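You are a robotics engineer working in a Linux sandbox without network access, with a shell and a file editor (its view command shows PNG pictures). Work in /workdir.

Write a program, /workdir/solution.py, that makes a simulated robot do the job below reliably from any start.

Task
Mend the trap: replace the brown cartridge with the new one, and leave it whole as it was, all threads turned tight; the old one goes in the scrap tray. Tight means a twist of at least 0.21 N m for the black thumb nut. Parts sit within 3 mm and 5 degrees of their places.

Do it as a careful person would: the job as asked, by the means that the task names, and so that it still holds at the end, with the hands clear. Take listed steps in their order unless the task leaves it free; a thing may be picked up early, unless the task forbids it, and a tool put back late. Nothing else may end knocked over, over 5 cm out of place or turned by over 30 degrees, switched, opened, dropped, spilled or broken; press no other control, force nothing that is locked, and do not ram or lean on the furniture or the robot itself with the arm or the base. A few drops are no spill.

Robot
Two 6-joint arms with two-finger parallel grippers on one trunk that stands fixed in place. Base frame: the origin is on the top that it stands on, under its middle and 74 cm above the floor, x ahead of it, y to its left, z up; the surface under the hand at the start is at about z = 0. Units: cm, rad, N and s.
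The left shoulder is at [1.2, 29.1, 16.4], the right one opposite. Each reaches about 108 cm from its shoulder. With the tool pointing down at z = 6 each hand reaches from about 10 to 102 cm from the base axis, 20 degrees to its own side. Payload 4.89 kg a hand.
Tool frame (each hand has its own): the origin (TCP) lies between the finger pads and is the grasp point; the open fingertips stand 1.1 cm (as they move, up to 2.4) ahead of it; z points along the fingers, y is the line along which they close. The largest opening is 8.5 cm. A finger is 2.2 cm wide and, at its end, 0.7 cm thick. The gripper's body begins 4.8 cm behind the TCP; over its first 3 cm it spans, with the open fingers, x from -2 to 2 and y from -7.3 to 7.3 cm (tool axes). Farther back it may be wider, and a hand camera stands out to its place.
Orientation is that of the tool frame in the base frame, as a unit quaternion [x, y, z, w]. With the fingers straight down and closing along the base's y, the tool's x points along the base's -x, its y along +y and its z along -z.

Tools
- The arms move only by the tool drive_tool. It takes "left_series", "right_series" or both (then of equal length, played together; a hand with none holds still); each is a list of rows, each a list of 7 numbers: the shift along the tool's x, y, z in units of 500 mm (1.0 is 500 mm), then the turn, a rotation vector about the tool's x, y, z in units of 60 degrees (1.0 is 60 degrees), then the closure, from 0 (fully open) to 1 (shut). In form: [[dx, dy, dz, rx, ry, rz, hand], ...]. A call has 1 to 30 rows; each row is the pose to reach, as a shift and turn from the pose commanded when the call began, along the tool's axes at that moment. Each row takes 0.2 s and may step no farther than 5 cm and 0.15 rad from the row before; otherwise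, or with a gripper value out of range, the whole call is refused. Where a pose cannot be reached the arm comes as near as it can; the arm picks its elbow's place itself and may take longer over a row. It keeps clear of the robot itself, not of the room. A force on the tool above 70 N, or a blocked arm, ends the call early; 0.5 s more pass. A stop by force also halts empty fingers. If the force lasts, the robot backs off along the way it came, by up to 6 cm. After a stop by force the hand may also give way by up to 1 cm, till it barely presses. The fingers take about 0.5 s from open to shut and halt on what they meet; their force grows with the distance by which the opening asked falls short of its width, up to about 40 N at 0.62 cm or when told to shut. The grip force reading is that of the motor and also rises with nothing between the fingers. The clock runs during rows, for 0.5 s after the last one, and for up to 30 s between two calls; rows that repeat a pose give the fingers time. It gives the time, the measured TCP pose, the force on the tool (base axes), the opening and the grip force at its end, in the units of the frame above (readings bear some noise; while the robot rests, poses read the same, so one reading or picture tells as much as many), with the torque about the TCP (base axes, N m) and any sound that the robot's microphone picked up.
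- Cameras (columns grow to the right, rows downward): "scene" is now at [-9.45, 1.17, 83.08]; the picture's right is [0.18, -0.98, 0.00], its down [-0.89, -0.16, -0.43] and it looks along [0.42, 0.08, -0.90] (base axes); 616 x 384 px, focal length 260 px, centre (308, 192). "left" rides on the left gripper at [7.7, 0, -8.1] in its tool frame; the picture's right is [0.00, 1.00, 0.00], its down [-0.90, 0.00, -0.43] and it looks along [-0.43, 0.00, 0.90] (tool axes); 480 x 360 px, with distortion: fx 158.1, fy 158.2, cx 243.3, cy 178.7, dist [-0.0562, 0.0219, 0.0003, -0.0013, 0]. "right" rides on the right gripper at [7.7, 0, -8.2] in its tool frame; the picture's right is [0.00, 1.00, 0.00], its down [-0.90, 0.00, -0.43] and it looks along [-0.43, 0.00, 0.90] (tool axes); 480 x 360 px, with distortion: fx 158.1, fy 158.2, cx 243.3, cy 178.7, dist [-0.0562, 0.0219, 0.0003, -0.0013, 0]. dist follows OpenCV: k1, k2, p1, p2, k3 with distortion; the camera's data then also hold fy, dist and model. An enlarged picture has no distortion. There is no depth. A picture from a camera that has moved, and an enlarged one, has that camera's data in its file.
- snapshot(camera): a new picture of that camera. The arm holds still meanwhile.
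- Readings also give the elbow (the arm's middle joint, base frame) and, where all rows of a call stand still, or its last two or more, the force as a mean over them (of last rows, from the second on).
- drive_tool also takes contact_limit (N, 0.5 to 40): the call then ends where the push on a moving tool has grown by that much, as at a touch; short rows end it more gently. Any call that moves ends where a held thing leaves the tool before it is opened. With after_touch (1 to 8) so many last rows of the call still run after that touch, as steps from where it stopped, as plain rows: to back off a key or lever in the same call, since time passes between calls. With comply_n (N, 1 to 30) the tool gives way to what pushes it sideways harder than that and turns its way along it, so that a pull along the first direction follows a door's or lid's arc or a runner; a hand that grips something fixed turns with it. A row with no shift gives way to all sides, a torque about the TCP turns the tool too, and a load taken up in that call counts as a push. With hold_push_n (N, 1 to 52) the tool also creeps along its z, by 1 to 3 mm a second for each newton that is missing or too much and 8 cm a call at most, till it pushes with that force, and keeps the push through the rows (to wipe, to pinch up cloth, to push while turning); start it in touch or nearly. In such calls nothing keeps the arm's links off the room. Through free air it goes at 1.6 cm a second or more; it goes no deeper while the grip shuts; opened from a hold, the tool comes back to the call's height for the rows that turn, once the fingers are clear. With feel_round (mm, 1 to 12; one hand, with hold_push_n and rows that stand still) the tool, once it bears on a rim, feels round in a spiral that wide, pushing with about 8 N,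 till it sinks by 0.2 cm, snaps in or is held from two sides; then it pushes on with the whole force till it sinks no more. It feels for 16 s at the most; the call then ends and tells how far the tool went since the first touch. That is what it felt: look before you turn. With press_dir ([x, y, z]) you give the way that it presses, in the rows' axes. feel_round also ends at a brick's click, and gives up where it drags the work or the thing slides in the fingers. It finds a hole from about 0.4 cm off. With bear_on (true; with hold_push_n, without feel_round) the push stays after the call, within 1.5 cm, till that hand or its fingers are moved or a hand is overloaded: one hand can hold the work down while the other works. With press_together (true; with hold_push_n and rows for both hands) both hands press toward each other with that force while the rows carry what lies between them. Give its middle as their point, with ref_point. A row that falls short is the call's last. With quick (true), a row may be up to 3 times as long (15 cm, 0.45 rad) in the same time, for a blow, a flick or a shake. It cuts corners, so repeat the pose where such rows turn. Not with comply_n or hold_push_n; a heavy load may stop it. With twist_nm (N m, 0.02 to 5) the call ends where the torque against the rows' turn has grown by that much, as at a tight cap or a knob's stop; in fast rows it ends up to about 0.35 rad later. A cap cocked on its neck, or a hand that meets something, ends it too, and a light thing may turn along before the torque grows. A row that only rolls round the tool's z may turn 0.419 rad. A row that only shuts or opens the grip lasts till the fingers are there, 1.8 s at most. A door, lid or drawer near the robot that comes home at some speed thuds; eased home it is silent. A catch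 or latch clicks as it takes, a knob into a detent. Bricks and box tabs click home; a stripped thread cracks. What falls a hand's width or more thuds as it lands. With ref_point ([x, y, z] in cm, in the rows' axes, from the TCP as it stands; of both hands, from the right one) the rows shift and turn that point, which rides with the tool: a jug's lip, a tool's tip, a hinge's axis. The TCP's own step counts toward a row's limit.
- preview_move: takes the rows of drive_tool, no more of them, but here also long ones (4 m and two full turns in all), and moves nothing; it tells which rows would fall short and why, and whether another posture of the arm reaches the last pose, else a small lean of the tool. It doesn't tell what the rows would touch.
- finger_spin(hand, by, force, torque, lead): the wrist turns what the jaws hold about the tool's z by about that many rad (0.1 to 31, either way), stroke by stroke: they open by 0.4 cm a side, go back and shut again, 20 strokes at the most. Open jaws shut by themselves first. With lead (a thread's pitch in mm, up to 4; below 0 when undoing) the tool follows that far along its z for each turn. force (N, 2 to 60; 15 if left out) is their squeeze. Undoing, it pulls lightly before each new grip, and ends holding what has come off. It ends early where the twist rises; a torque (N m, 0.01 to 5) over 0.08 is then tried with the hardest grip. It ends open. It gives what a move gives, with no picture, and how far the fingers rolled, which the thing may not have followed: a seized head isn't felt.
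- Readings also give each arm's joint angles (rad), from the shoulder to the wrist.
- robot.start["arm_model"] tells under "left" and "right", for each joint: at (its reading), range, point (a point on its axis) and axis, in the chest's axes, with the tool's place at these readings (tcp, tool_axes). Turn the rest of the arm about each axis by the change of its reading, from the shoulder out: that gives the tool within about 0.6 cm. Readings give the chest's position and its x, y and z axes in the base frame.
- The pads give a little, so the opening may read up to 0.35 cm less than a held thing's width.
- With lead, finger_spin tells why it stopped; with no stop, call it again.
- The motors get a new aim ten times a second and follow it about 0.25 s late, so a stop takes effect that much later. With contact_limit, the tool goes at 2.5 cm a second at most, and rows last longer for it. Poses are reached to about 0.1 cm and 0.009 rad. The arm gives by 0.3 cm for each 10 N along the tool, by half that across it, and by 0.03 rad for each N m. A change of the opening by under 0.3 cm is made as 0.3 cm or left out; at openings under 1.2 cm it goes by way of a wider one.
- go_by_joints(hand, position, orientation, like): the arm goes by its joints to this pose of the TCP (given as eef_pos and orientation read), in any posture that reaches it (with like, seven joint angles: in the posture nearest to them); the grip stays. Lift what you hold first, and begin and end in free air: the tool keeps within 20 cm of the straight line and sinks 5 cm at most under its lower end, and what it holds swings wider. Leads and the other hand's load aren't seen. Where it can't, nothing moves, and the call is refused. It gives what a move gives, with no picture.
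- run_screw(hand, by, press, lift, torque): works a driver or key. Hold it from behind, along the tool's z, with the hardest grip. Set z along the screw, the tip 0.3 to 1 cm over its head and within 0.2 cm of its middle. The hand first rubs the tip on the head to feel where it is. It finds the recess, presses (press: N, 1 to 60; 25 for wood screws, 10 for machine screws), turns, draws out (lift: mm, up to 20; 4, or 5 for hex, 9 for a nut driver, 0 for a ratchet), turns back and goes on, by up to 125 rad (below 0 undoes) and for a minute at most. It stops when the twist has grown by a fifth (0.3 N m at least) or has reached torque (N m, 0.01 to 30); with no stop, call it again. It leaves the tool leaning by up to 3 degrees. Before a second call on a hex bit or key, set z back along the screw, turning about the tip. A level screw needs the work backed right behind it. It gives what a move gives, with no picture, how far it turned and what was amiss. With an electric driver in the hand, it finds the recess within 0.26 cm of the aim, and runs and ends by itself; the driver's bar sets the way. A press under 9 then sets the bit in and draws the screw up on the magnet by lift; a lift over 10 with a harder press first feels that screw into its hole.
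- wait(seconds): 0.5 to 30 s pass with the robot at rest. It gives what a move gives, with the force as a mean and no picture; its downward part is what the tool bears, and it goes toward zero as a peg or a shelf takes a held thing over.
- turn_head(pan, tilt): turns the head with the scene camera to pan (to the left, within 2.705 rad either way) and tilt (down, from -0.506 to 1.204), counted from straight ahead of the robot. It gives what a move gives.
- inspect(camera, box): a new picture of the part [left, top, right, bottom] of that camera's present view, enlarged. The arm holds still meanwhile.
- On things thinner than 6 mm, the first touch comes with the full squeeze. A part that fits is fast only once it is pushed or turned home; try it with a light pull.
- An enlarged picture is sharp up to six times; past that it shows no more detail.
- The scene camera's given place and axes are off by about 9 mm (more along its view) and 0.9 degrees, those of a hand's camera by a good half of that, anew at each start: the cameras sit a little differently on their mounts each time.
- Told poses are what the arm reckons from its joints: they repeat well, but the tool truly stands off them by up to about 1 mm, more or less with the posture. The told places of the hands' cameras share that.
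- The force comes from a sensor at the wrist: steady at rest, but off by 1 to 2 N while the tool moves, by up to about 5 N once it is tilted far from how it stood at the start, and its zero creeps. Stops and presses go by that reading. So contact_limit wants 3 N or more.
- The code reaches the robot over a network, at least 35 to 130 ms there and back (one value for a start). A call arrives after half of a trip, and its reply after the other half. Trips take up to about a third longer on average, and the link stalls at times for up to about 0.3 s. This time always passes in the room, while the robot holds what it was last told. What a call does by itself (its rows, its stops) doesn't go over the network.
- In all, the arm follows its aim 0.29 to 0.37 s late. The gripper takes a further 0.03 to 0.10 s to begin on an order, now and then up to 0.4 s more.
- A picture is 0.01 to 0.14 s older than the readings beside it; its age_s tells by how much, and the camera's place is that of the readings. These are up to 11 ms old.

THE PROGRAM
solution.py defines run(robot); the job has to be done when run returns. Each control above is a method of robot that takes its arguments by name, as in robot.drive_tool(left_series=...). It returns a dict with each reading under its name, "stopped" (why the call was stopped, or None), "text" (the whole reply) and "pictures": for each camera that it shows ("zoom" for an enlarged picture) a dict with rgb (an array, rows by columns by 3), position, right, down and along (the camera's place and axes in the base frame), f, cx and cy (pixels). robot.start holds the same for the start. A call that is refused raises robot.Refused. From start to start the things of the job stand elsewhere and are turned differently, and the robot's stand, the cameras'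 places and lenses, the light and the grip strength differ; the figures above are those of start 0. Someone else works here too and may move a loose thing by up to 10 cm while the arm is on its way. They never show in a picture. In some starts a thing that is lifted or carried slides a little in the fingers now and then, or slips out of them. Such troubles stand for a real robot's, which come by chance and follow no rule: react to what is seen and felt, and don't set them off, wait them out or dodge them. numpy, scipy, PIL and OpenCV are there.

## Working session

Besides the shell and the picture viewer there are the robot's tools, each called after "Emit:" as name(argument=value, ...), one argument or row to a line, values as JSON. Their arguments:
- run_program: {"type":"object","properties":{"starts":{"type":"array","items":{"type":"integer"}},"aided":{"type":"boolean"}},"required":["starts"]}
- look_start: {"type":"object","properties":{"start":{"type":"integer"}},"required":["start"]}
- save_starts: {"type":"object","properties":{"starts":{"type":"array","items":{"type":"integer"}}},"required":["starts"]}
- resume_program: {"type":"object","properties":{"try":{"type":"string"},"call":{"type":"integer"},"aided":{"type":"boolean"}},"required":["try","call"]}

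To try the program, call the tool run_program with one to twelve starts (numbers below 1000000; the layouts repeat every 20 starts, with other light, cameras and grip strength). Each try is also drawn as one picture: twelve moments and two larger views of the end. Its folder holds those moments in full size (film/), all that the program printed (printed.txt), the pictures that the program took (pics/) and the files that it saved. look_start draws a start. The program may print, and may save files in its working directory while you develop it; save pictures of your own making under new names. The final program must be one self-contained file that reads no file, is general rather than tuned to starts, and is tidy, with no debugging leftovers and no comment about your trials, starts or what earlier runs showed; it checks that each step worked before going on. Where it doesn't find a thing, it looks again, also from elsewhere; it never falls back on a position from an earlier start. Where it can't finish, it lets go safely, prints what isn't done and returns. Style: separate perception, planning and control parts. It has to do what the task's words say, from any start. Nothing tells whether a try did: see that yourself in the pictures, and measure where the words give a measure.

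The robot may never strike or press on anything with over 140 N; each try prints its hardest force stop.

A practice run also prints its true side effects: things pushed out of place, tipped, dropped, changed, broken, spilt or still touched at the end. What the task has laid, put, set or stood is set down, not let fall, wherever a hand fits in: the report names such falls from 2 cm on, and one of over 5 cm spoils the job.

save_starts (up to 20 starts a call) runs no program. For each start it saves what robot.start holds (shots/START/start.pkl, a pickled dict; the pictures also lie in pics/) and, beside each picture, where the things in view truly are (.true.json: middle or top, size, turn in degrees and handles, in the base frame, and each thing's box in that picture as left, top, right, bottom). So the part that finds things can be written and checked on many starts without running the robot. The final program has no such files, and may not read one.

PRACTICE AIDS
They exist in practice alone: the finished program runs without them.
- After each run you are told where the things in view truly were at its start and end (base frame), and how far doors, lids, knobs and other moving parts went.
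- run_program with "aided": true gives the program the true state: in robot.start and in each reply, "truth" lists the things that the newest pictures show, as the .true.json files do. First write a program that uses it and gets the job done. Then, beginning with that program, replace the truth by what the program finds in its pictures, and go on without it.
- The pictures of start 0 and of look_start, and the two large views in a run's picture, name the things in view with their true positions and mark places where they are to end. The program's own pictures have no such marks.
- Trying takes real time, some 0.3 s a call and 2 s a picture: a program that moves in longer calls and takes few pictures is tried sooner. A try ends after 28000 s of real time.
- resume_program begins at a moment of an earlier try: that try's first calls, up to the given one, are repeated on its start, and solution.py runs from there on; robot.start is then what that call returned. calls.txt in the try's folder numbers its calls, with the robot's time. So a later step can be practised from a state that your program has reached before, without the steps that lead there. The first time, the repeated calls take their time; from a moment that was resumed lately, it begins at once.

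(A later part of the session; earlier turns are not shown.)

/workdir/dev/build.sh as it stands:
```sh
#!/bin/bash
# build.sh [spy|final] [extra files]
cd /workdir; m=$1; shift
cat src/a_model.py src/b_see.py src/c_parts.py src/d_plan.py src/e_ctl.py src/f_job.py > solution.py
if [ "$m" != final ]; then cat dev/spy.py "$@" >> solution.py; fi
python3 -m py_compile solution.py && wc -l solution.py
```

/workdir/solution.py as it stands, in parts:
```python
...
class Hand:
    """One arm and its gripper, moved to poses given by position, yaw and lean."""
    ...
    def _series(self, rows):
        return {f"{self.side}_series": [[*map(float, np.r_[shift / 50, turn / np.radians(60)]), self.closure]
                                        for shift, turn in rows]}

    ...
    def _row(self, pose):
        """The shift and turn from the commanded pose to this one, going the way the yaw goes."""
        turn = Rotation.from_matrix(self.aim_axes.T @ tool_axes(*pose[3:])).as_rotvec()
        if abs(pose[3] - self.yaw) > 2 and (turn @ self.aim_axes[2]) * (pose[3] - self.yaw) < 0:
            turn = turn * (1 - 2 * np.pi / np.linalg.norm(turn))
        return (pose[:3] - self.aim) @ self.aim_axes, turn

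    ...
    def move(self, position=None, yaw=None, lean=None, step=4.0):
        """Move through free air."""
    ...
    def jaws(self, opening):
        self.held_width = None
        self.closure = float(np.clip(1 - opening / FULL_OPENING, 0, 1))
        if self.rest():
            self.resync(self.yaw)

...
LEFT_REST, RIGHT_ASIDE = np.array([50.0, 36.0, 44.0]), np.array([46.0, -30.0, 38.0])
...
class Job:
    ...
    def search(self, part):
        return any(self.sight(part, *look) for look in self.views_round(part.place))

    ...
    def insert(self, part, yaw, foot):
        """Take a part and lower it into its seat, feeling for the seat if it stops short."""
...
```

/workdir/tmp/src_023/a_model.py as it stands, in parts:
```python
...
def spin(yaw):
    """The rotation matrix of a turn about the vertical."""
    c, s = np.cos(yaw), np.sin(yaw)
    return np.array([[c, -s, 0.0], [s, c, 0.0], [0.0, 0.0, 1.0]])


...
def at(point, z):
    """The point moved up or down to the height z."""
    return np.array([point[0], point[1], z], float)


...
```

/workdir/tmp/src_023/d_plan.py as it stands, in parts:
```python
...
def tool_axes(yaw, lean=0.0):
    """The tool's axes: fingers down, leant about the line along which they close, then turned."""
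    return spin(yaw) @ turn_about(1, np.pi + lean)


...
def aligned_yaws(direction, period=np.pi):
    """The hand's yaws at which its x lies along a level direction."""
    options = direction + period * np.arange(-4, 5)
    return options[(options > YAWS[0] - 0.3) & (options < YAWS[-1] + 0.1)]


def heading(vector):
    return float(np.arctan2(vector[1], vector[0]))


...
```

```bash
cd /workdir; ls runs | grep 028; cat tmp/lg.py; tail -40 runs/028_start69/log.txt | cut -c1-260
```

```text
028_start55
028_start56
028_start57
028_start59
028_start60
028_start64
028_start67
028_start68
028_start69
028_start70
028_start71
028_start72
import sys,re,ast
d,a,b=sys.argv[1],int(sys.argv[2]),int(sys.argv[3]); keep=sys.argv[4].split(',') if len(sys.argv)>4 else []; full=len(sys.argv)>5
n=0; prev=None; pv=0
for l in open(f'runs/{d}/log.txt'):
    l=l.rstrip(); m=re.match(r'  (\d+) ',l)
    if m: n=int(m[1])
    if not a<=n<=b: continue
    if ' inspect ' in l:
        T=ast.literal_eval(l[l.index('['):]); l=l[:l.index('[')]+' '.join(f'{t[0]}{t[1]}y{t[2]:.0f}t{t[3]}' for t in T if t[0] in keep)
    elif ' preview ' in l:
        pv+=1
        if pv>2: continue
        l=l[:150]
    elif m:
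        if not full and 'stopped' not in l: prev=l; continue
    if not ' preview ' in l and pv: 
        if pv>2: print(f'   ..{pv} previews')
        pv=0
    if l.startswith('# find') and not any(k in l for k in keep): continue
    l=re.sub(r"\[-1.83, .*3.4\]","ALL",l); l=re.sub(r"Solid\(.*","",l); l=re.sub(r"; the commanded.*","",l); l=re.sub(r" t=[\d.]+ drive","",l); l=re.sub(r"\(array\((.*)\), (.....).*\)",r"\1 \2",l)
    if prev and not full and l.startswith(('>','!')): print('   @',re.search(r'p=.*w=\S+',prev)[0]); prev=None
    print(l[:170])
! SETBACK the hand cannot get at the hood
> recover
  456 t=487.8 drive 3  p=[16.33, 8.32, 25.97] j7=-1.34 w=7.56 F=[-0.26, -0.38, -0.32] Tz=-0.02 
> fit hood
> insert hood 1.57 3.3
> take_upright hood
> search hood
  457 preview right hand would fall short: row 2, 3, 4, 5, 6, 7, 8, 9, 10, 11, 12, 13, 14 (row 2: the arm would meet the other arm; short by 2.0 cm and 0.0 rad; no 
  459 t=488.9 drive 2  p=[16.41, 8.18, 25.96] j7=-1.34 w=7.56 F=[-0.8, -0.1, -0.2] Tz=-0.01 
  460 inspect right [('new', [23.5, 0.0, 6.1], -95.0, 0), ('hood', [9.3, 16.6, 3.5], 89.0, 0), ('bar', [23.5, -15.0, 0.6], -180.0, 0), ('nut', [31.5, 10.0, 0.9], 143.0, 0), ('nut', [23.5, 13.0, 0.9], 59.0, 0), ('old', [25.5, 24.0, 3.2], -90.0, 0), ('tray', [25
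# find hood 75 0.72 [9.32, 16.62, 3.5] z[0.0, 0.0, 1.0] err 0.03 tilt 0 0.1s
> fetch hood
  461 preview right hand would fall short: row 2, 3, 4, 5, 6, 7, 8, 9, 10, 11, 12, 13, 14 (row 2: the arm would meet the other arm; short by 2.0 cm and 0.017 rad; n
  462 preview right hand would fall short: row 2, 3, 4, 5, 6, 7, 8, 9, 10, 11, 12, 13, 14 (row 2: the arm would meet the other arm; short by 2.0 cm and 0.035 rad; n
  463 preview right hand would fall short: row 2, 3, 4, 5, 6, 7, 8, 9, 10, 11, 12, 13, 14 (row 2: the arm would meet the other arm; short by 2.0 cm and 0.07 rad; no
  464 preview right hand would fall short: row 2, 3, 4, 5, 6, 7, 8, 9, 10, 11, 12, 13, 14 (row 2: the arm would meet the other arm; short by 1.9 cm and 0.122 rad; n
  465 preview right hand would fall short: row 2, 3, 4, 5, 6, 7, 8, 9, 10, 11, 12, 13, 14 (row 2: the arm would meet the other arm; short by 1.9 cm and 0.157 rad; n
  466 preview right hand would fall short: row 3, 4, 5, 6, 7, 8, 9, 10, 11, 12, 13, 14, 15 (row 3: the arm would meet the other arm; short by 1.8 cm and 0.279 rad; 
  467 preview right hand would fall short: row 5, 6, 7, 8, 9, 10, 11, 12, 13, 14, 15, 16, 17 (row 5: the arm would meet the other arm; short by 1.8 cm and 0.541 rad
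  468 preview right hand would fall short: row 2, 3, 4, 5, 6, 7, 8, 9, 10, 11, 12, 13, 14 (row 2: the arm would meet the other arm; short by 2.0 cm and 0.07 rad; no
  469 preview right hand would fall short: row 2, 3, 4, 5, 6, 7, 8, 9, 10, 11, 12, 13, 14 (row 2: the arm would meet the other arm; short by 1.9 cm and 0.157 rad; n
  470 preview right hand would fall short: row 3, 4, 5, 6, 7, 8, 9, 10, 11, 12, 13, 14, 15 (row 3: the arm would meet the other arm; short by 1.8 cm and 0.244 rad; 
  471 preview right hand would fall short: row 4, 5, 6, 7, 8, 9, 10, 11, 12, 13, 14, 15, 16 (row 4: the arm would meet the other arm; short by 1.8 cm and 0.489 rad;
  472 preview right hand would fall short: row 5, 6, 7, 8, 9, 10, 11, 12, 13, 14, 15, 16, 17 (row 5: the arm would meet the other arm; short by 1.8 cm and 0.593 rad
  473 preview right hand would fall short: row 2, 3, 4, 5, 6, 7, 8, 9, 10, 11, 12, 13, 14 (row 2: the arm would meet the other arm; short by 2.0 cm and 0.017 rad; n
  474 preview right hand would fall short: row 2, 3, 4, 5, 6, 7, 8, 9, 10, 11, 12, 13, 14 (row 2: the arm would meet the other arm; short by 2.0 cm and 0.035 rad; n
  475 preview right hand would fall short: row 2, 3, 4, 5, 6, 7, 8, 9, 10, 11, 12, 13, 14 (row 2: the arm would meet the other arm; short by 2.0 cm and 0.07 rad; no
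  476 preview right hand would fall short: row 2, 3, 4, 5, 6, 7, 8, 9, 10, 11, 12, 13, 14 (row 2: the arm would meet the other arm; short by 1.9 cm and 0.122 rad; n
  477 preview right hand would fall short: row 2, 3, 4, 5, 6, 7, 8, 9, 10, 11, 12, 13, 14 (row 2: the arm would meet the other arm; short by 1.9 cm and 0.157 rad; n
  478 preview right hand would fall short: row 3, 4, 5, 6, 7, 8, 9, 10, 11, 12, 13, 14, 15 (row 3: the arm would meet the other arm; short by 1.8 cm and 0.279 rad; 
  479 preview right hand would fall short: row 5, 6, 7, 8, 9, 10, 11, 12, 13, 14, 15, 16, 17 (row 5: the arm would meet the other arm; short by 1.8 cm and 0.541 rad
  480 preview right hand would fall short: row 2, 3, 4, 5, 6, 7, 8, 9, 10, 11, 12, 13, 14 (row 2: the arm would meet the other arm; short by 2.0 cm and 0.07 rad; no
  481 preview right hand would fall short: row 2, 3, 4, 5, 6, 7, 8, 9, 10, 11, 12, 13, 14 (row 2: the arm would meet the other arm; short by 1.9 cm and 0.157 rad; n
  482 preview right hand would fall short: row 3, 4, 5, 6, 7, 8, 9, 10, 11, 12, 13, 14, 15 (row 3: the arm would meet the other arm; short by 1.8 cm and 0.244 rad; 
  483 preview right hand would fall short: row 4, 5, 6, 7, 8, 9, 10, 11, 12, 13, 14, 15, 16 (row 4: the arm would meet the other arm; short by 1.8 cm and 0.489 rad;
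  484 preview right hand would fall short: row 5, 6, 7, 8, 9, 10, 11, 12, 13, 14, 15, 16, 17 (row 5: the arm would meet the other arm; short by 1.8 cm and 0.593 rad
= choose hood  -> None
! SETBACK the hand cannot get at the hood
> let_go
  485 t=492.2 drive 5  p=[16.39, 8.17, 34.0] j7=-1.34 w=7.56 F=[0.0, -0.1, -0.9] Tz=-0.02 
```

```bash
cd /workdir; ls runs | cut -c1-3 | uniq -c | tr '\n' ' '; ls runs/028_start69; cat runs/028_start69/printed.txt; head -c 1500 runs/028_start69/calls.txt; grep -il "moved\|someone" runs/*/* 2>/dev/null | head
```

```text
      1 002       1 003       1 004       1 005       1 006       1 007       1 008       1 009      12 010       2 011       2 012       2 013       1 014      12 015       1 016      12 017       6 018       5 019       8 020       8 021      12 022      12 023       1 024       1 025       1 026       1 027      12 028 calls.txt
film
film.png
log.txt
pics
pics.jsonl
printed.txt
solution.py
Stopped: the hand cannot get at the hood. Not done: fit the hood; fit the clamp bar; put on the second nut; put on the first nut; turn both nuts tight; check the trap and the scrap tray.
['277:the hand cannot get at the hood', '309:the hand cannot get at the hood', '338:the hand cannot get at the hood', '367:the hand cannot get at the hood', '397:the hand cannot get at the hood', '426:the hand cannot get at the hood']
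1 1.1 s drive_tool
2 2.8 s drive_tool
3 3.9 s drive_tool
4 5.5 s drive_tool
5 6.6 s turn_head
6 6.7 s snapshot
7 6.7 s inspect
8 8.2 s drive_tool
9 9.3 s drive_tool
10 12.2 s drive_tool
11 13.5 s drive_tool
12 13.5 s inspect
13 15.3 s drive_tool
14 16.8 s drive_tool
15 16.8 s inspect
16 18.5 s drive_tool
17 19.8 s drive_tool
18 19.8 s inspect
19 20.9 s drive_tool
20 22.2 s drive_tool
21 22.3 s inspect
22 24.0 s drive_tool
23 25.2 s drive_tool
24 25.3 s inspect
25 27.0 s drive_tool
26 28.1 s drive_tool
27 28.1 s inspect
28 29.3 s preview_move
29 30.8 s drive_tool
30 32.8 s drive_tool
31 32.9 s inspect
32 35.1 s drive_tool
33 36.2 s drive_tool
34 37.5 s drive_tool
35 37.5 s inspect
36 37.7 s preview_move
37 37.8 s preview_move
38 37.9 s preview_move
39 39.6 s drive_tool
40 40.7 s drive_tool
41 43.4 s drive_tool
42 45.6 s drive_tool
43 46.7 s drive_tool
44 48.2 s drive_tool
45 51.9 s drive_tool
46 53.4 s drive_tool
47 57.1 s drive_tool
48 58.8 s drive_tool
49 62.5 s drive_tool
50 63.9 s drive_tool
51 67.6 s drive_tool
52 69.1 s drive_tool
53 72.8 s drive_tool
54 74.3 s drive_tool
55 78.0 s drive_tool
56 79.5 s drive_tool
57 83.2 s drive_tool
58 84.6 s drive_tool
59 88.3 s drive_tool
60 89.8 s drive_tool
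61 93.5 s drive_tool
62 94.8 s drive_tool
63 96.5 s drive_tool
64 97.5 s drive_tool
65 99.0 s drive_tool
66 102.7 s drive_tool
67 104.2 s drive_tool
68 107.9 s drive_tool
69 109.2 s drive_tool
70 110.9 s drive_tool
71 112.0 s drive_tool
72 113.4 s drive_tool
73 117.3 s drive_toolruns/010_start1/solution.py
runs/010_start11/solution.py
runs/010_start12/solution.py
runs/010_start13/solution.py
runs/010_start17/printed.txt
runs/010_start17/solution.py
runs/010_start19/solution.py
runs/010_start2/solution.py
runs/010_start4/solution.py
runs/010_start5/solution.py
```

```bash
cd /workdir; cat > tmp/moves.py <<'E'
import glob,re,ast,numpy as np
for d in sorted(glob.glob('runs/02[0-8]_*')):
    try: L=open(d+'/log.txt').read().split('\n')
    except: continue
    last={}; picked=set(); out=[]; new0=None; cur=None
    for l in L:
        if l.startswith(('> pick','> unscrew','> grip_aslant','> knock')): last={}
        if ' inspect ' in l and '[' in l:
            try: T=ast.literal_eval(l[l.index('['):])
            except: continue
            now={}
            for t in T: now.setdefault(t[0],[]).append(np.array(t[1]))
            if new0 is None and 'new' in now: new0=now['new'][0][:2]
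            for k,v in now.items():
                if k in last and len(v)==len(last[k]):
                    for p in v:
                        q=min(last[k],key=lambda q:np.linalg.norm(q-p)) if len(v)==1 else None
                        if len(v)==2:
                            if min(np.linalg.norm(q-p) for q in last[k])<1: continue
                            q=max(last[k],key=lambda q:min(np.linalg.norm(q-w) for w in v))
                        if np.linalg.norm(q[:2]-p[:2])>2 and abs(q[2]-p[2])<0.3 and p[2]<4: out.append(f'{k}{q[:2].tolist()}->{p[:2].tolist()}')
                last[k]=v
    print(d[5:],new0,*out)
E
python3 tmp/moves.py
```

```text
020_start27 [23.5 12.3] nut[30.4, 5.3]->[32.0, 0.0]
020_start32 [33.8  4.1]
020_start33 [ 16.7 -17.6]
020_start34 [43.8 -0.2] hood[12.9, -9.4]->[16.0, -5.3]
020_start35 [ 14.6 -12.1] nut[8.3, 10.1]->[9.4, 15.8]
020_start36 [ 37.5 -14.5]
020_start37 [11.5 -5.7]
020_start38 [ 22.5 -20.7]
021_start27 [23.5 12.3]
021_start32 [33.8  4.1]
021_start34 [43.8 -0.2] nut[17.6, -16.3]->[23.0, -20.0]
021_start37 [11.5 -5.7]
021_start38 [ 22.5 -20.7]
021_start39 [38.7  0.4]
021_start41 [ 40.  -12.2] bar[41.5, -0.9]->[39.8, -9.0]
021_start42 [41.7 -5.6]
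022_start43 [ 31.8 -22. ]
022_start44 [39.4 -5.3]
022_start45 [  6.6 -11.2]
022_start46 [ 40.3 -16.9]
022_start47 [23.5 12.3]
022_start48 [ 14.3 -19.8]
022_start49 [ 11.8 -12.2]
022_start50 [ 26.2 -15.5]
022_start51 [15.5  0.2]
022_start52 [33.8  4.1]
022_start53 [ 16.7 -17.6]
022_start54 [43.8 -0.2]
023_start55 [ 14.5 -12.2]
023_start56 [ 37.5 -14.5]
023_start57 [11.5 -5.7]
023_start58 [ 22.5 -20.7]
023_start59 [38.7  0.4]
023_start60 [ 28.1 -20.1]
023_start61 [ 40.  -12.2]
023_start62 [41.7 -5.6]
023_start63 [ 31.8 -22. ]
023_start64 [39.4 -5.3]
023_start65 [  6.6 -11.2] bar[40.5, -10.0]->[42.7, -16.4]
023_start66 [ 40.3 -16.9]
024_start60 None
025_start60 None
026_start60 None
027_start60 None
028_start55 [ 14.5 -12.2]
028_start56 [ 37.5 -14.5]
028_start57 [11.5 -5.7]
028_start59 [38.7  0.4] hood[17.5, -5.0]->[11.2, -1.9]
028_start60 [ 28.1 -20.1]
028_start64 [39.4 -5.3]
028_start67 [23.5 12.3]
028_start68 [ 14.3 -19.8]
028_start69 [ 11.8 -12.2] hood[12.5, 9.0]->[9.3, 16.6]
028_start70 [ 26.2 -15.5] nut[12.4, 10.0]->[11.4, 3.8]
028_start71 [15.5  0.2] bar[11.5, 13.1]->[7.1, 19.9]
028_start72 [33.8  4.1]
```

View /workdir/runs/028_start69/film.png

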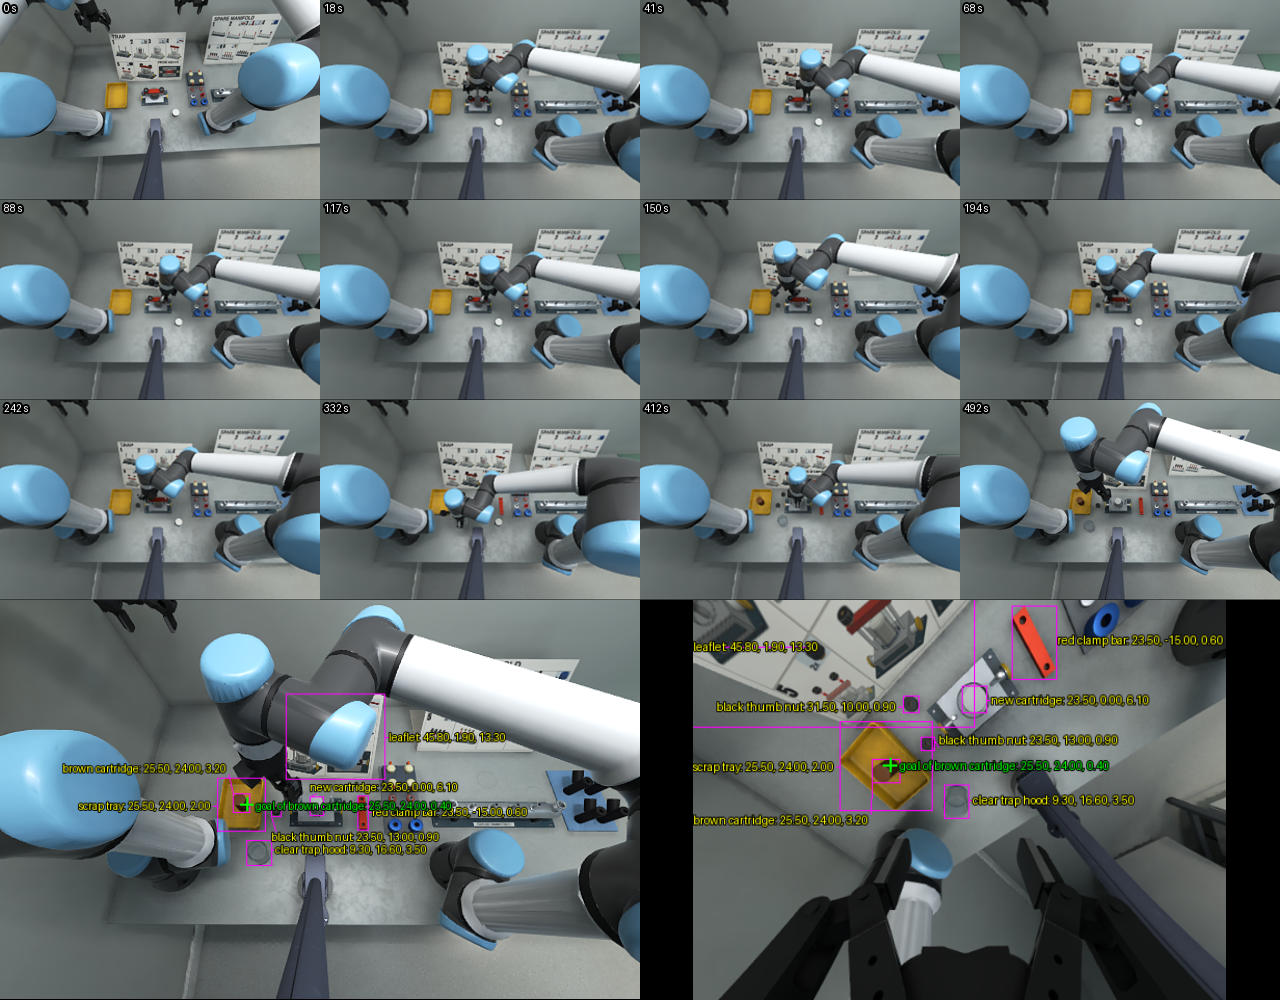

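```bash
cd /workdir; cat > dev/e20.py <<'E'
def run(robot):
    import re
    left=Hand(robot,'left'); left.move(LEFT_REST,0.0)
    h=Hand(robot,'right'); h.move(at(h.aim,34),0.0); h.jaws(6); h.move(np.array([26,0,34.])); h.move(np.array([26,0,24.]))
    out=open('log.txt','w'); why={}
    def probe(p,yaw,lean):
        yaw=float(min(aligned_yaws(yaw,2*np.pi),key=lambda y:abs(y-0.7),default=yaw))
        rows=[h._row(np.r_[26,0,24,yaw/2,0]),h._row(np.r_[26,0,24,yaw,0])]+[h._row(np.r_[p[0],p[1],z,yaw,lean]) for z in (21,17,13,9,6,2.8)]
        t=robot.preview_move(**h._series(rows))['text']
        if 'every row' in t: return '......'
        m=re.search(r'short: row ([\d, ]+)\(row \d+: ([^;]*)',t); bad=[int(k) for k in m.group(1).replace(',',' ').split()] if m else []
        c=why.setdefault(m.group(2) if m else t[:90],chr(97+len(why))); return ''.join(c if k in bad or not m else '.' for k in range(3,9))
    for name,centre,pts in (('L',np.array([1.2,29.1]),[(x,y) for x in (19,15,11,7) for y in (26,23,20,17,14)]),('R',np.array([1.2,-29.1]),[(x,y) for x in (21,16,11,6) for y in (-26,-22,-18)]),('B',np.array([0,0.]),[(9,0),(7,0),(6,4),(6,-4)])):
        for p in pts:
            a=heading(np.array(p)-centre); line=f'{name} {p} d={np.linalg.norm(p-centre):.0f} '
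            # tool x = -spin(yaw)x ; camera away from the obstacle if yaw = a+pi
            line+=' up-rad '+probe(p,a+np.pi,0)+' up-tan '+probe(p,a+np.pi/2,0)+' '+probe(p,a-np.pi/2,0)
            line+=' camaway '+' '.join(probe(p,a+np.pi,l) for l in (-0.3,-0.55))+' camnear '+' '.join(probe(p,a,l) for l in (0.4,0.7))
            line+=' tan '+' '.join(probe(p,a+s*np.pi/2,l) for s in (1,-1) for l in (-0.55,0.6))
            print(line,file=out,flush=True)
    print(why,file=out)
E
python3 - <<'E'
import sys; sys.path.insert(0,'/workdir/dev')
import numpy as np
exec(open('/workdir/src/a_model.py').read()); exec(open('/workdir/src/d_plan.py').read())
for l in (-0.55,0.6): print(l, np.round(tool_axes(0,l),2).tolist())
E
dev/build.sh final; cat dev/e20.py >> solution.py
```

```text
-0.55 [[-0.85, 0.0, 0.52], [0.0, 1.0, 0.0], [-0.52, 0.0, -0.85]]
0.6 [[-0.83, 0.0, -0.56], [0.0, 1.0, 0.0], [0.56, 0.0, -0.83]]
1856 solution.py
```

Emit:
run_program(
  starts=[69],
  aided=true,
)

```text
start 69: the program ran to its end; ended at 28 s after 401 calls; force stops 0; side effects: none; picture: runs/029_start69/film.png
truly, at the start (base frame, cm): new cartridge middle [11.8, -12.2, 2.8], turned -94.0 degrees; clear trap hood middle [23.5, 0.0, 6.8], turned -90.0 degrees; red clamp bar middle [23.5, 0.0, 10.9], turned -90.0 degrees; black thumb nut middle [23.5, 4.4, 12.4], turned -90.0 degrees; black thumb nut middle [23.5, -4.4, 12.4], turned -90.0 degrees; brown cartridge middle [23.5, 0.0, 6.1], turned -90.0 degrees; scrap tray top [25.5, 24.0, 0.4], turned -90.0 degrees; leaflet middle [45.8, 1.9, 13.3], turned -91.0 degrees; cream stem knob middle [38.5, -25.0, 2.8], turned 90.0 degrees; cream stem knob middle [38.5, -31.0, 2.8], turned 90.0 degrees; scrap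 tray middle [25.5, 24.0, 2.0], turned -90.0 degrees; cream stem knob middle [31.9, -25.0, 2.8], turned -90.0 degrees; cream stem knob middle [31.9, -31.0, 2.8], turned -90.0 degrees; fittings board middle [28.5, -28.0, 1.5], turned -90.0 degrees; centring ring middle [27.9, -25.0, 1.8], turned -90.0 degrees; centring ring middle [27.9, -31.0, 1.8], turned -90.0 degrees
truly, at the end (base frame, cm): new cartridge middle [11.8, -12.2, 2.8], turned -94.0 degrees; clear trap hood middle [23.5, 0.0, 6.8], turned -90.0 degrees; red clamp bar middle [23.5, 0.0, 10.9], turned -90.0 degrees; black thumb nut middle [23.5, 4.4, 12.4], turned -90.0 degrees; black thumb nut middle [23.5, -4.4, 12.4], turned -90.0 degrees; brown cartridge middle [23.5, 0.0, 6.1], turned -90.0 degrees; scrap tray top [25.5, 24.0, 0.4], turned -90.0 degrees; leaflet middle [45.8, 1.9, 13.3], turned -91.0 degrees; cream stem knob middle [31.9, -25.0, 2.8], turned -90.0 degrees; hose nipple middle [23.3, -25.0, 2.6], turned -90.0 degrees; scrap tray middle [25.5, 24.0, 2.0], turned -90.0 degrees; centring ring middle [27.9, -25.0, 1.8], turned -90.0 degrees; knurled union nut middle [18.5, -24.7, 1.9], turned -90.0 degrees; cream stem knob middle [38.5, -25.0, 2.8], turned 90.0 degrees; fittings board middle [28.5, -28.0, 1.5], turned -90.0 degrees; cream stem knob middle [31.9, -31.0, 2.8], turned -90.0 degrees
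```

```bash
cd /workdir; cat runs/029_start69/log.txt
```

```text
L (19, 26) d=18  up-rad .aaaaa up-tan aaaaaa aaaaaa camaway ....aa ...... camnear ..aaaa ...... tan aaaaaa aaaaaa aaaaaa aaaaaa
L (19, 23) d=19  up-rad ..aaaa up-tan aaaaaa aaaaaa camaway ...... ...... camnear ...aaa ...... tan aaaaaa aaaaaa aaaaaa aaaaaa
L (19, 20) d=20  up-rad ...aaa up-tan .aaaaa bbbbbb camaway ...... ...... camnear ...... ...... tan .aaaaa aaaaaa bbbbbb bbbbbb
L (19, 17) d=22  up-rad ...... up-tan ...... bbbbbb camaway ...... ...... camnear ...... ...... tan ...... ...... bbbbbb bbbbbb
L (19, 14) d=23  up-rad ...... up-tan ...... bbbbbb camaway ...... ...... camnear ...... ...... tan ...... ...... bbbbbb bbbbbb
L (15, 26) d=14  up-rad aaaaaa up-tan aaaaaa aaaaaa camaway aaaaaa aaaaaa camnear aaaaaa aaaaaa tan aaaaaa aaaaaa aaaaaa aaaaaa
L (15, 23) d=15  up-rad aaaaaa up-tan aaaaaa bbbbbb camaway aaaaaa aaaaaa camnear aaaaaa aaaaaa tan aaaaaa aaaaaa bbbbbb bbbbbb
L (15, 20) d=17  up-rad .aaaaa up-tan aaaaaa bbbbbb camaway ..aaaa .aaaaa camnear ..aaaa .aaaaa tan aaaaaa aaaaaa bbbbbb bbbbbb
L (15, 17) d=18  up-rad ..aaaa up-tan aaaaaa bbbbbb camaway ...... ...... camnear ....aa ...... tan .aaaaa aaaaaa bbbbbb bbbbbb
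L (15, 14) d=20  up-rad ...... up-tan ...... bbbbbb camaway ...... ...... camnear ...... ...... tan ...... ...... bbbbbb bbbbbb
L (11, 26) d=10  up-rad aaaaaa up-tan aaaaaa aaaaaa camaway aaaaaa aaaaaa camnear aaaaaa aaaaaa tan aaaaaa aaaaaa aaaaaa aaaaaa
L (11, 23) d=12  up-rad aaaaaa up-tan aaaaaa bbbbbb camaway aaaaaa aaaaaa camnear aaaaaa aaaaaa tan aaaaaa aaaaaa bbbbbb bbbbbb
L (11, 20) d=13  up-rad aaaaaa up-tan aaaaaa bbbbbb camaway aaaaaa aaaaaa camnear aaaaaa aaaaaa tan aaaaaa aaaaaa bbbbbb bbbbbb
L (11, 17) d=16  up-rad .aaaaa up-tan aaaaaa bbbbbb camaway ...... ...... camnear ..aaaa ...... tan aaaaaa aaaaaa bbbbbb bbbbbb
L (11, 14) d=18  up-rad ...... up-tan .aaaaa bbbbbb camaway ...... ...... camnear ...... ...... tan .ccccc aaaaaa bbbbbb bbbbbb
L (7, 26) d=7  up-rad aaaaaa up-tan aaaaaa bbbbbb camaway aaaaaa aaaaaa camnear aaaaaa aaaaaa tan aaaaaa aaaaaa bbbbbb bbbbbb
L (7, 23) d=8  up-rad aaaaaa up-tan aaaaaa bbbbbb camaway aaaaaa aaaaaa camnear aaaaaa aaaaaa tan aaaaaa aaaaaa bbbbbb bbbbbb
L (7, 20) d=11  up-rad aaaaaa up-tan aaaaaa bbbbbb camaway aaaaaa aaaaaa camnear aaaaaa aaaaaa tan aaaaaa aaaaaa bbbbbb bbbbbb
L (7, 17) d=13  up-rad aaaaaa up-tan aaaaaa bbbbbb camaway ..aaaa a..... camnear ..aaaa aa.... tan cccccc aaaaaa bbbbbb bbbbbb
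L (7, 14) d=16  up-rad ...... up-tan .aaaaa bbbbbb camaway ...... ...... camnear ...... ...... tan cccccc aaaaaa bbbbbb bbbbbb
R (21, -26) d=20  up-rad bbbbbb up-tan .....c .....c camaway bbbbbb bbbbbb camnear ...... ...... tan cccccc ...... ...... cccccc
R (21, -22) d=21  up-rad bbbbbb up-tan ...... ...... camaway bbbbbb bbbbbb camnear ...... ...... tan .ccccc ...... ...... .ccccc
R (21, -18) d=23  up-rad bbbbbb up-tan ...... ...... camaway bbbbbb bbbbbb camnear ...... ...... tan ...... ...... ...... ......
R (16, -26) d=15  up-rad bbbbbb up-tan .ccccc .ccccc camaway bbbbbb bbbbbb camnear ....cc ...... tan cccccc ...... ...... cccccc
R (16, -22) d=16  up-rad bbbbbb up-tan .....c .....c camaway bbbbbb bbbbbb camnear ...... ...... tan cccccc ...... ...... cccccc
R (16, -18) d=18  up-rad bbbbbb up-tan ...... ...... camaway bbbbbb bbbbbb camnear ...... ...... tan ..cccc ...... ...... .ccccc
R (11, -26) d=10  up-rad bbbbbb up-tan cccccc cccccc camaway bbbbbb bbbbbb camnear .ccccc .ccccc tan cccccc ...... ...... cccccc
R (11, -22) d=12  up-rad bbbbbb up-tan ...ccc ...ccc camaway bbbbbb bbbbbb camnear ...... ...... tan cccccc ...... ...... cccccc
R (11, -18) d=15  up-rad bbbbbb up-tan .....c .....c camaway bbbbbb bbbbbb camnear ...... ...... tan .ccccc ...... ...... .ccccc
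R (6, -26) d=6  up-rad bbbbbb up-tan cccccc cccccc camaway bbbbbb bbbbbb camnear cccccc .ccccc tan cccccc ...... ...... cccccc
R (6, -22) d=9  up-rad bbbbbb up-tan ..cccc ..cccc camaway bbbbbb bbbbbb camnear ...... ...... tan cccccc ...... ...... cccccc
R (6, -18) d=12  up-rad .....c up-tan .....c .....c camaway ...... ...... camnear ...... ...... tan .ccccc ...... ...... .ccccc
B (9, 0) d=9  up-rad ...... up-tan ....cc ....cc camaway ...... ...... camnear ...... ...... tan ....cc ....cc ....cc ....cc
B (7, 0) d=7  up-rad ...... up-tan ...ccc ...ccc camaway ...... ...... camnear ...... ...... tan ...ccc ...ccc ...ccc ...ccc
B (6, 4) d=7  up-rad ...... up-tan ...ccc ...ccc camaway ...... ...... camnear ...... ...... tan ...ccc ..cccc ..cccc ...ccc
B (6, -4) d=7  up-rad ...... up-tan ...ccc bbbbbb camaway ...... ...... camnear ...... ...... tan ...ccc ...ccc bbbbbb bbbbbb
{'the arm would meet the other arm': 'a', 'joint 6 at its end (1 is at the shoulder)': 'b', "the arm would meet the robot's body": 'c'}
```

```bash
cd /workdir; cat dev/lab.py; cat dev/sub.py; cat src/c_parts.py
```

```text
import sys, json, glob, os, numpy as np, cv2
sys.path.insert(0,'/workdir/src')
def pic(f):
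    f=f[:-4] if f.endswith('.png') else f
    p=json.load(open(f+'.json')); p['rgb']=cv2.imread(f+'.png')[:,:,::-1].copy(); return p
def load(*names):
    g={}
    for n in names: exec(compile(open(f'/workdir/src/{n}.py').read(),n,'exec'),g)
    return g
def sheet(ims,cols,out='/workdir/tmp/a.png',w=None):
    if not ims: return
    if w: ims=[cv2.resize(i,(w,int(round(i.shape[0]*w/i.shape[1]))),interpolation=cv2.INTER_AREA) for i in ims]
    H=max(i.shape[0] for i in ims); W=max(i.shape[1] for i in ims); o=[]
    for i in ims:
        c=np.zeros((H,W,3),np.uint8); c[:i.shape[0],:i.shape[1]]=i if i.ndim==3 else i[...,None]; o.append(c)
    while len(o)%cols: o.append(np.zeros_like(o[0]))
    cv2.imwrite(out,np.vstack([np.hstack(o[i:i+cols]) for i in range(0,len(o),cols)])[:,:,::-1])
def dots(im,uv,col,k=1):
    for p in np.reshape(uv,(-1,2)):
        if np.all(np.isfinite(p)) and np.abs(p).max()<5000: cv2.circle(im,(int(round((p[0]+.5)*k*16-8)),int(round((p[1]+.5)*k*16-8))),16,col,-1,cv2.LINE_AA,4)
def label(im,s,y=14): cv2.putText(im,s,(3,y),0,0.45,(255,255,0),1,cv2.LINE_AA)
KEY={'black thumb nut':'NUT','red clamp bar':'BAR','clear trap hood':'HOOD','brown cartridge':'OLD','new cartridge':'NEW'}
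def shots(d,g):
    """records of a spied run with their View"""
    fs=sorted(glob.glob(d+'/pics/*_zoom.png')); R=[json.loads(l) for l in open(d+'/pics.jsonl')]; fs=fs[len(fs)-len(R):]
    for f,r in zip(fs,R):
        r['file']=f
        r['view']=lambda r=r,f=f: g['View'](pic(f),np.array(r['mount']),g['finger_solids'](np.array(r['pos']),np.array(r['axes']),r['width']) if r['camera']!='scene' else ())
    return R
def show(v,k=1,gain=None):
    im=v.image*(gain or min(3,170/np.quantile(v.image,0.9))); im=np.clip(im,0,255).astype(np.uint8)
    return cv2.resize(im,None,fx=k,fy=k,interpolation=cv2.INTER_CUBIC) if k!=1 else im
ALL=('a_model','b_see','c_parts','d_plan','e_ctl','f_job')
def sub(f,a,b):
    f='/workdir/src/'+f+'.py' if '/' not in f else f
    s=open(f).read(); assert s.count(a)==1,(f,a,s.count(a)); open(f,'w').write(s.replace(a,b))


# ---- Loose parts ----------------------------------------------------------------------

def ramp(value, low, high):
    return np.clip((value - low) / (high - low), 0, 1)


def circle(solid, radius, height, count):
    """Points round a cylinder's axis, at a height above its foot end."""
    a = np.linspace(0, 2 * np.pi, count, endpoint=False)
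    return solid.to_base(np.c_[radius * np.cos(a), radius * np.sin(a), 0 * a + height - solid.half[2]])


def level_grid(reach, step):
    steps = np.arange(-reach, reach + step / 2, step)
    return np.array([(x, y, 0.0) for x in steps for y in steps])


def disc(radius):
    return cv2.getStructuringElement(cv2.MORPH_ELLIPSE, (2 * round(radius) + 1,) * 2)


def clue_maps(view, kind, scale, others):
    """Maps of the thinned edges' directions and of narrow blue lines, from blurred to sharp.
    The outlines of the other solids are no clues."""
    image = cv2.GaussianBlur(view.image, (0, 0), max(scale / 30, 0.3))
    if kind is NUT:     # its bright ribs would drown its outline
        image = cv2.morphologyEx(image, cv2.MORPH_OPEN, disc(0.2 * scale))
    steepness = edge_directions(image, 1.0) @ np.array([1, 1j])
    gradient = 2e4 * np.sqrt(steepness)
    crests = cv2.Canny(np.int16(gradient.real), np.int16(gradient.imag), 1, 1, L2gradient=True) > 0
    faintest = (0.025 if kind in (HOOD, NEW) else 0.1) * min(1.0, np.sqrt(12 / scale))
    edges = edge_directions(image, faintest) * crests[..., None]
    blue = np.maximum(np.log((image[..., 2] + 12) / (image[..., 0] + 12)), -0.05)
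    lines = ramp(cv2.morphologyEx(blue, cv2.MORPH_TOPHAT, disc(0.5 * scale)), 0.03, 0.12)
    seen, maps = view.open_to(view.eye) > view.cover(others, round(0.2 * scale), filled=False), []
    for blur in np.maximum(np.array([0.18, 0.1, 0.06]) * scale, 1.0):
        clues = cv2.GaussianBlur(np.float32(np.dstack([2.5 * blur * edges, lines]) * seen[..., None]), (0, 0), blur)
        clues[..., :2] /= np.maximum(np.linalg.norm(clues[..., :2], axis=-1, keepdims=True), 1)
        maps.append(clues)
    return maps


def expected_clues(view, kind, solid, spacing):
    """The points at which a part gives clues, and the weights of the maps' values there."""
    bodies, runs = [solid.piece(*NUT_HEAD) if kind is NUT else solid], []
    if kind is BAR and solid.upright:
        bodies += [drum(BAR_HOLE, solid.top - 0.01, solid.top, solid.to_base(np.array([x, 0, 0])))
                   for x in (-STUD_OFFSET, STUD_OFFSET)]
    for body in bodies:
        points, directions, on_outline = body.edges(view.eye, spacing * np.clip(body.half[0] / 2.5, 0.5, 1))
        keep = on_outline | (kind in (NEW, HOOD))
        runs.append((body.to_base(points[keep]), directions[keep] @ body.axes.T))
    points, directions = map(np.vstack, zip(*runs))
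    u, v = (view.project(points + 0.01 * directions) - view.project(points)).T
    length = np.hypot(u, v) + 1e-9
    weights = np.c_[v * v - u * u, -2 * u * v, 0 * u] / length[:, None] / length.sum()
    if kind is not HOOD:
        return points, weights
    band = circle(solid, *HOOD_BAND, int(18 / spacing))
    return np.vstack([points, band]), np.vstack([0.7 * weights, np.tile([0, 0, 0.6 / len(band)], (len(band), 1))])


def best_shift(view, clues, kind, solid, shifts, spacing):
    """The part shifted to where it fits the clues best, as (fit, solid); by chance the fit is 0."""
    points, weights = expected_clues(view, kind, solid, spacing)
    values = view.sample(view.project(points + shifts[:, None]), clues, cv2.BORDER_CONSTANT)
    fits = np.einsum("spk,pk->s", values, weights)
    return fits.max(), solid.moved(shifts[fits.argmax()])


def fittest(options):
    return max(options, key=lambda option: option[0])


def rough_poses(view, clues, kind, places, poses):
    """For each patch of the places and each rest pose, the best fitting place and yaw, best first."""
    patches = np.unique(np.round((places - places.mean(axis=0)) / 5), axis=0, return_inverse=True)[1].ravel()
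    guesses = []
    for spots in (places[patches == patch] for patch in range(patches.max() + 1)):
        middle = spots.mean(axis=0)
        for pose in poses:
            yaws = [0.0] if pose.length_axis is None else np.radians(np.arange(0, 180, 15))
            guesses.append(fittest(best_shift(view, clues, kind, pose.moved(middle, yaw), spots - middle, 0.5)
                                   for yaw in yaws))
    return [solid for _, solid in sorted(guesses, key=lambda guess: -guess[0])]


def refined(view, maps, kind, solid):
    """The pose shifted and turned to fit ever sharper maps, as (fit, solid)."""
    for clues, step in zip(maps, (0.15, 0.07, 0.025)):
        yaws = [0.0] if solid.length_axis is None else 0.4 * step * np.arange(-2, 3)
        fit, solid = fittest(best_shift(view, clues, kind, solid.moved(yaw=yaw), level_grid(3 * step, step), 0.25)
                             for yaw in yaws)
    return fit, solid


def colours_of(view, solid, mask):
    """The colours within the solid's outline, and those of a strip round it."""
    pad = max(2, round(0.2 * view.scale(solid.centre)))
    inner = cv2.erode(view.cover([solid], 0), np.ones((pad + 1, pad + 1))) & mask
    strip = (view.cover([solid], 3 * pad) - view.cover([solid], pad)) & mask
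    return view.image[inner > 0], view.image[strip > 0]


def ribbing(view, solid):
    """How clearly a cartridge's ribs show: the share of the stripes on its side that has their pitch."""
    eye = (view.eye - solid.centre) @ solid.axes
    seen = np.arccos(min(solid.half[0] / np.hypot(eye[0], eye[1]), 0.999))
    a, z = np.meshgrid(np.arctan2(eye[1], eye[0]) + np.linspace(-0.7, 0.7, 60) * seen, np.linspace(-0.7, 0.7, 12))
    pixels = view.project(solid.to_base(np.stack([np.cos(a), np.sin(a), z], axis=-1) * solid.half))
    log = np.log(view.sample(pixels).mean(axis=-1) + 12)
    stripes = (log - ndimage.gaussian_filter1d(log, 4, axis=1)).mean(axis=0)
    return np.sqrt(2) * abs(np.mean(stripes * np.exp(1j * RIBS * a[0]))) / (stripes.std() + 0.002)


def bore_agrees(view, clues, solid):
    """How well the end of a cartridge that shows agrees with its pose: only the foot has a bore."""
    eye = (view.eye - solid.centre) @ solid.axes
    if abs(eye[2]) - solid.half[2] < 0.12 * np.linalg.norm(eye):
        return 0.5
    height = solid.half[2] * (1 + np.sign(eye[2]))
    fit, mouth = best_shift(view, clues, NEW, solid.piece(BORE, height - 0.01, height), level_grid(0.3, 0.1), 0.25)
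    within, beside = (view.sample(view.project(circle(mouth, radius, 0.0, 24))).mean(axis=-1)
                      for radius in (0.6 * BORE, 1.5 * BORE))
    bore = ramp(fit, 0.2, 0.5) * ramp(np.quantile(within, 0.3) / np.median(beside), 0.95, 0.85)
    return bore if eye[2] < 0 else 1 - bore


def brass_agrees(view, solid):
    """How well the brass in the picture agrees with a nut's pose: its collar is brass, its top black."""
    collar = view.cover([solid.piece(*NUT_COLLAR)], 0) > 0
    top = np.zeros_like(collar)
    if (view.eye - solid.centre) @ solid.axes[:, 2] > solid.half[2]:
        collar &= view.cover([solid.piece(*NUT_HEAD)], 0) == 0
        top = view.cover([solid.piece(0.95, 1.79, 1.8)], 0) > view.cover([solid.piece(0.5, 1.79, 1.8)], 0)
    red, _, blue = shares(view.image[collar | top])
    brass = ramp(red - blue, 0.06, 0.16)
    return np.where(collar[collar | top], brass, 1 - brass).sum() / max(len(brass), 1)


def likeness(view, clues, kind, solid, mask):
    """How far, from 0 to 1, the colours and marks in the picture are those of a part in this pose."""
    inside, around = colours_of(view, solid.piece(*NUT_HEAD) if kind is NUT else solid, mask)
    if min(len(inside), len(around)) < 20:
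        return 0.0
    red, _, blue = np.quantile(shares(inside), 0.5, axis=1)
    brightness = np.median(inside.mean(axis=1)) / np.median(around.mean(axis=1))
    if kind is BAR:
        return ramp(is_red(inside).mean() - is_red(around).mean(), 0.3, 0.7)
    if kind is OLD:
        return ramp(red - blue, 0.08, 0.15) * ramp(brightness, 0.95, 0.75)
    if kind is NUT:
        black = np.ptp(shares(inside), axis=0) < 0.12
        return (ramp(brightness, 0.9, 0.7) * ramp(black.mean(), 0.1, 0.3) * ramp(blue - red, 0.09, 0.05)
                * (0.5 + 0.5 * brass_agrees(view, solid)))
    if kind is HOOD:
        return ramp(brightness, 0.5, 0.7) * ramp(brightness, 1.7, 1.35)
    return (ramp(abs(red - blue), 0.16, 0.1) * ramp(brightness, 0.55, 0.8)
            * (0.5 + 0.5 * ramp(ribbing(view, solid), 0.3, 0.6)) * (0.8 + 0.2 * bore_agrees(view, clues, solid)))


def find_part(view, kind, places, poses, others):
    """The best sighting, as (merit, solid), of a part that rests on one of these places in one of
    these poses, clear of the other solids."""
    sightings = [(0.0, None)]
    places = places[view.shows(view.project(places + kind.half[2] * UP), view.open_to(view.eye))]
    if len(places):
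        maps = clue_maps(view, kind, view.scale(np.median(places, axis=0) + kind.half[2] * UP), others)
        guesses = (guess for guess in rough_poses(view, maps[0], kind, places, poses)
                   if not any(guess.runs_into(other) for other in others))
        for fit, solid in (refined(view, maps, kind, guess) for guess in islice(guesses, 24)):
            merit = fit * likeness(view, maps[1], kind, solid, view.open_to(solid.centre, others))
            sightings.append((merit * (1.0 if solid.upright else 0.8 if kind is HOOD else 0.9), solid))
    return fittest(sightings)


# ---- Everything else on the bench -----------------------------------------------------

def bare_bench(view, place, reach, known):
    """Points of the bench round a place, and which of them are bare: part of the one wide, smooth
    surface in the picture, or hidden by the known solids."""
    scale = 4
    points, colours, seen = view.from_above(place, reach, 0.0, scale)
    log = cv2.GaussianBlur(np.log(colours + 12), (0, 0), 0.8)
    slope = np.sqrt((cv2.Sobel(log, -1, 1, 0) ** 2 + cv2.Sobel(log, -1, 0, 1) ** 2).mean(-1)) / 8
    hidden = seen & view.shows(view.project(points), view.cover(known, round(1.3 * view.scale(at(place, 0)))))
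    rough = cv2.morphologyEx(np.uint8((slope > 0.028) & ~hidden), cv2.MORPH_CLOSE, np.ones((7, 7)))
    regions, _ = ndimage.label((rough == 0) & seen)
    bare = regions == 1 + np.bincount(regions.ravel(), minlength=2)[1:].argmax()
    return points, ~ndimage.binary_opening(~bare, np.ones((5, 5)))
```

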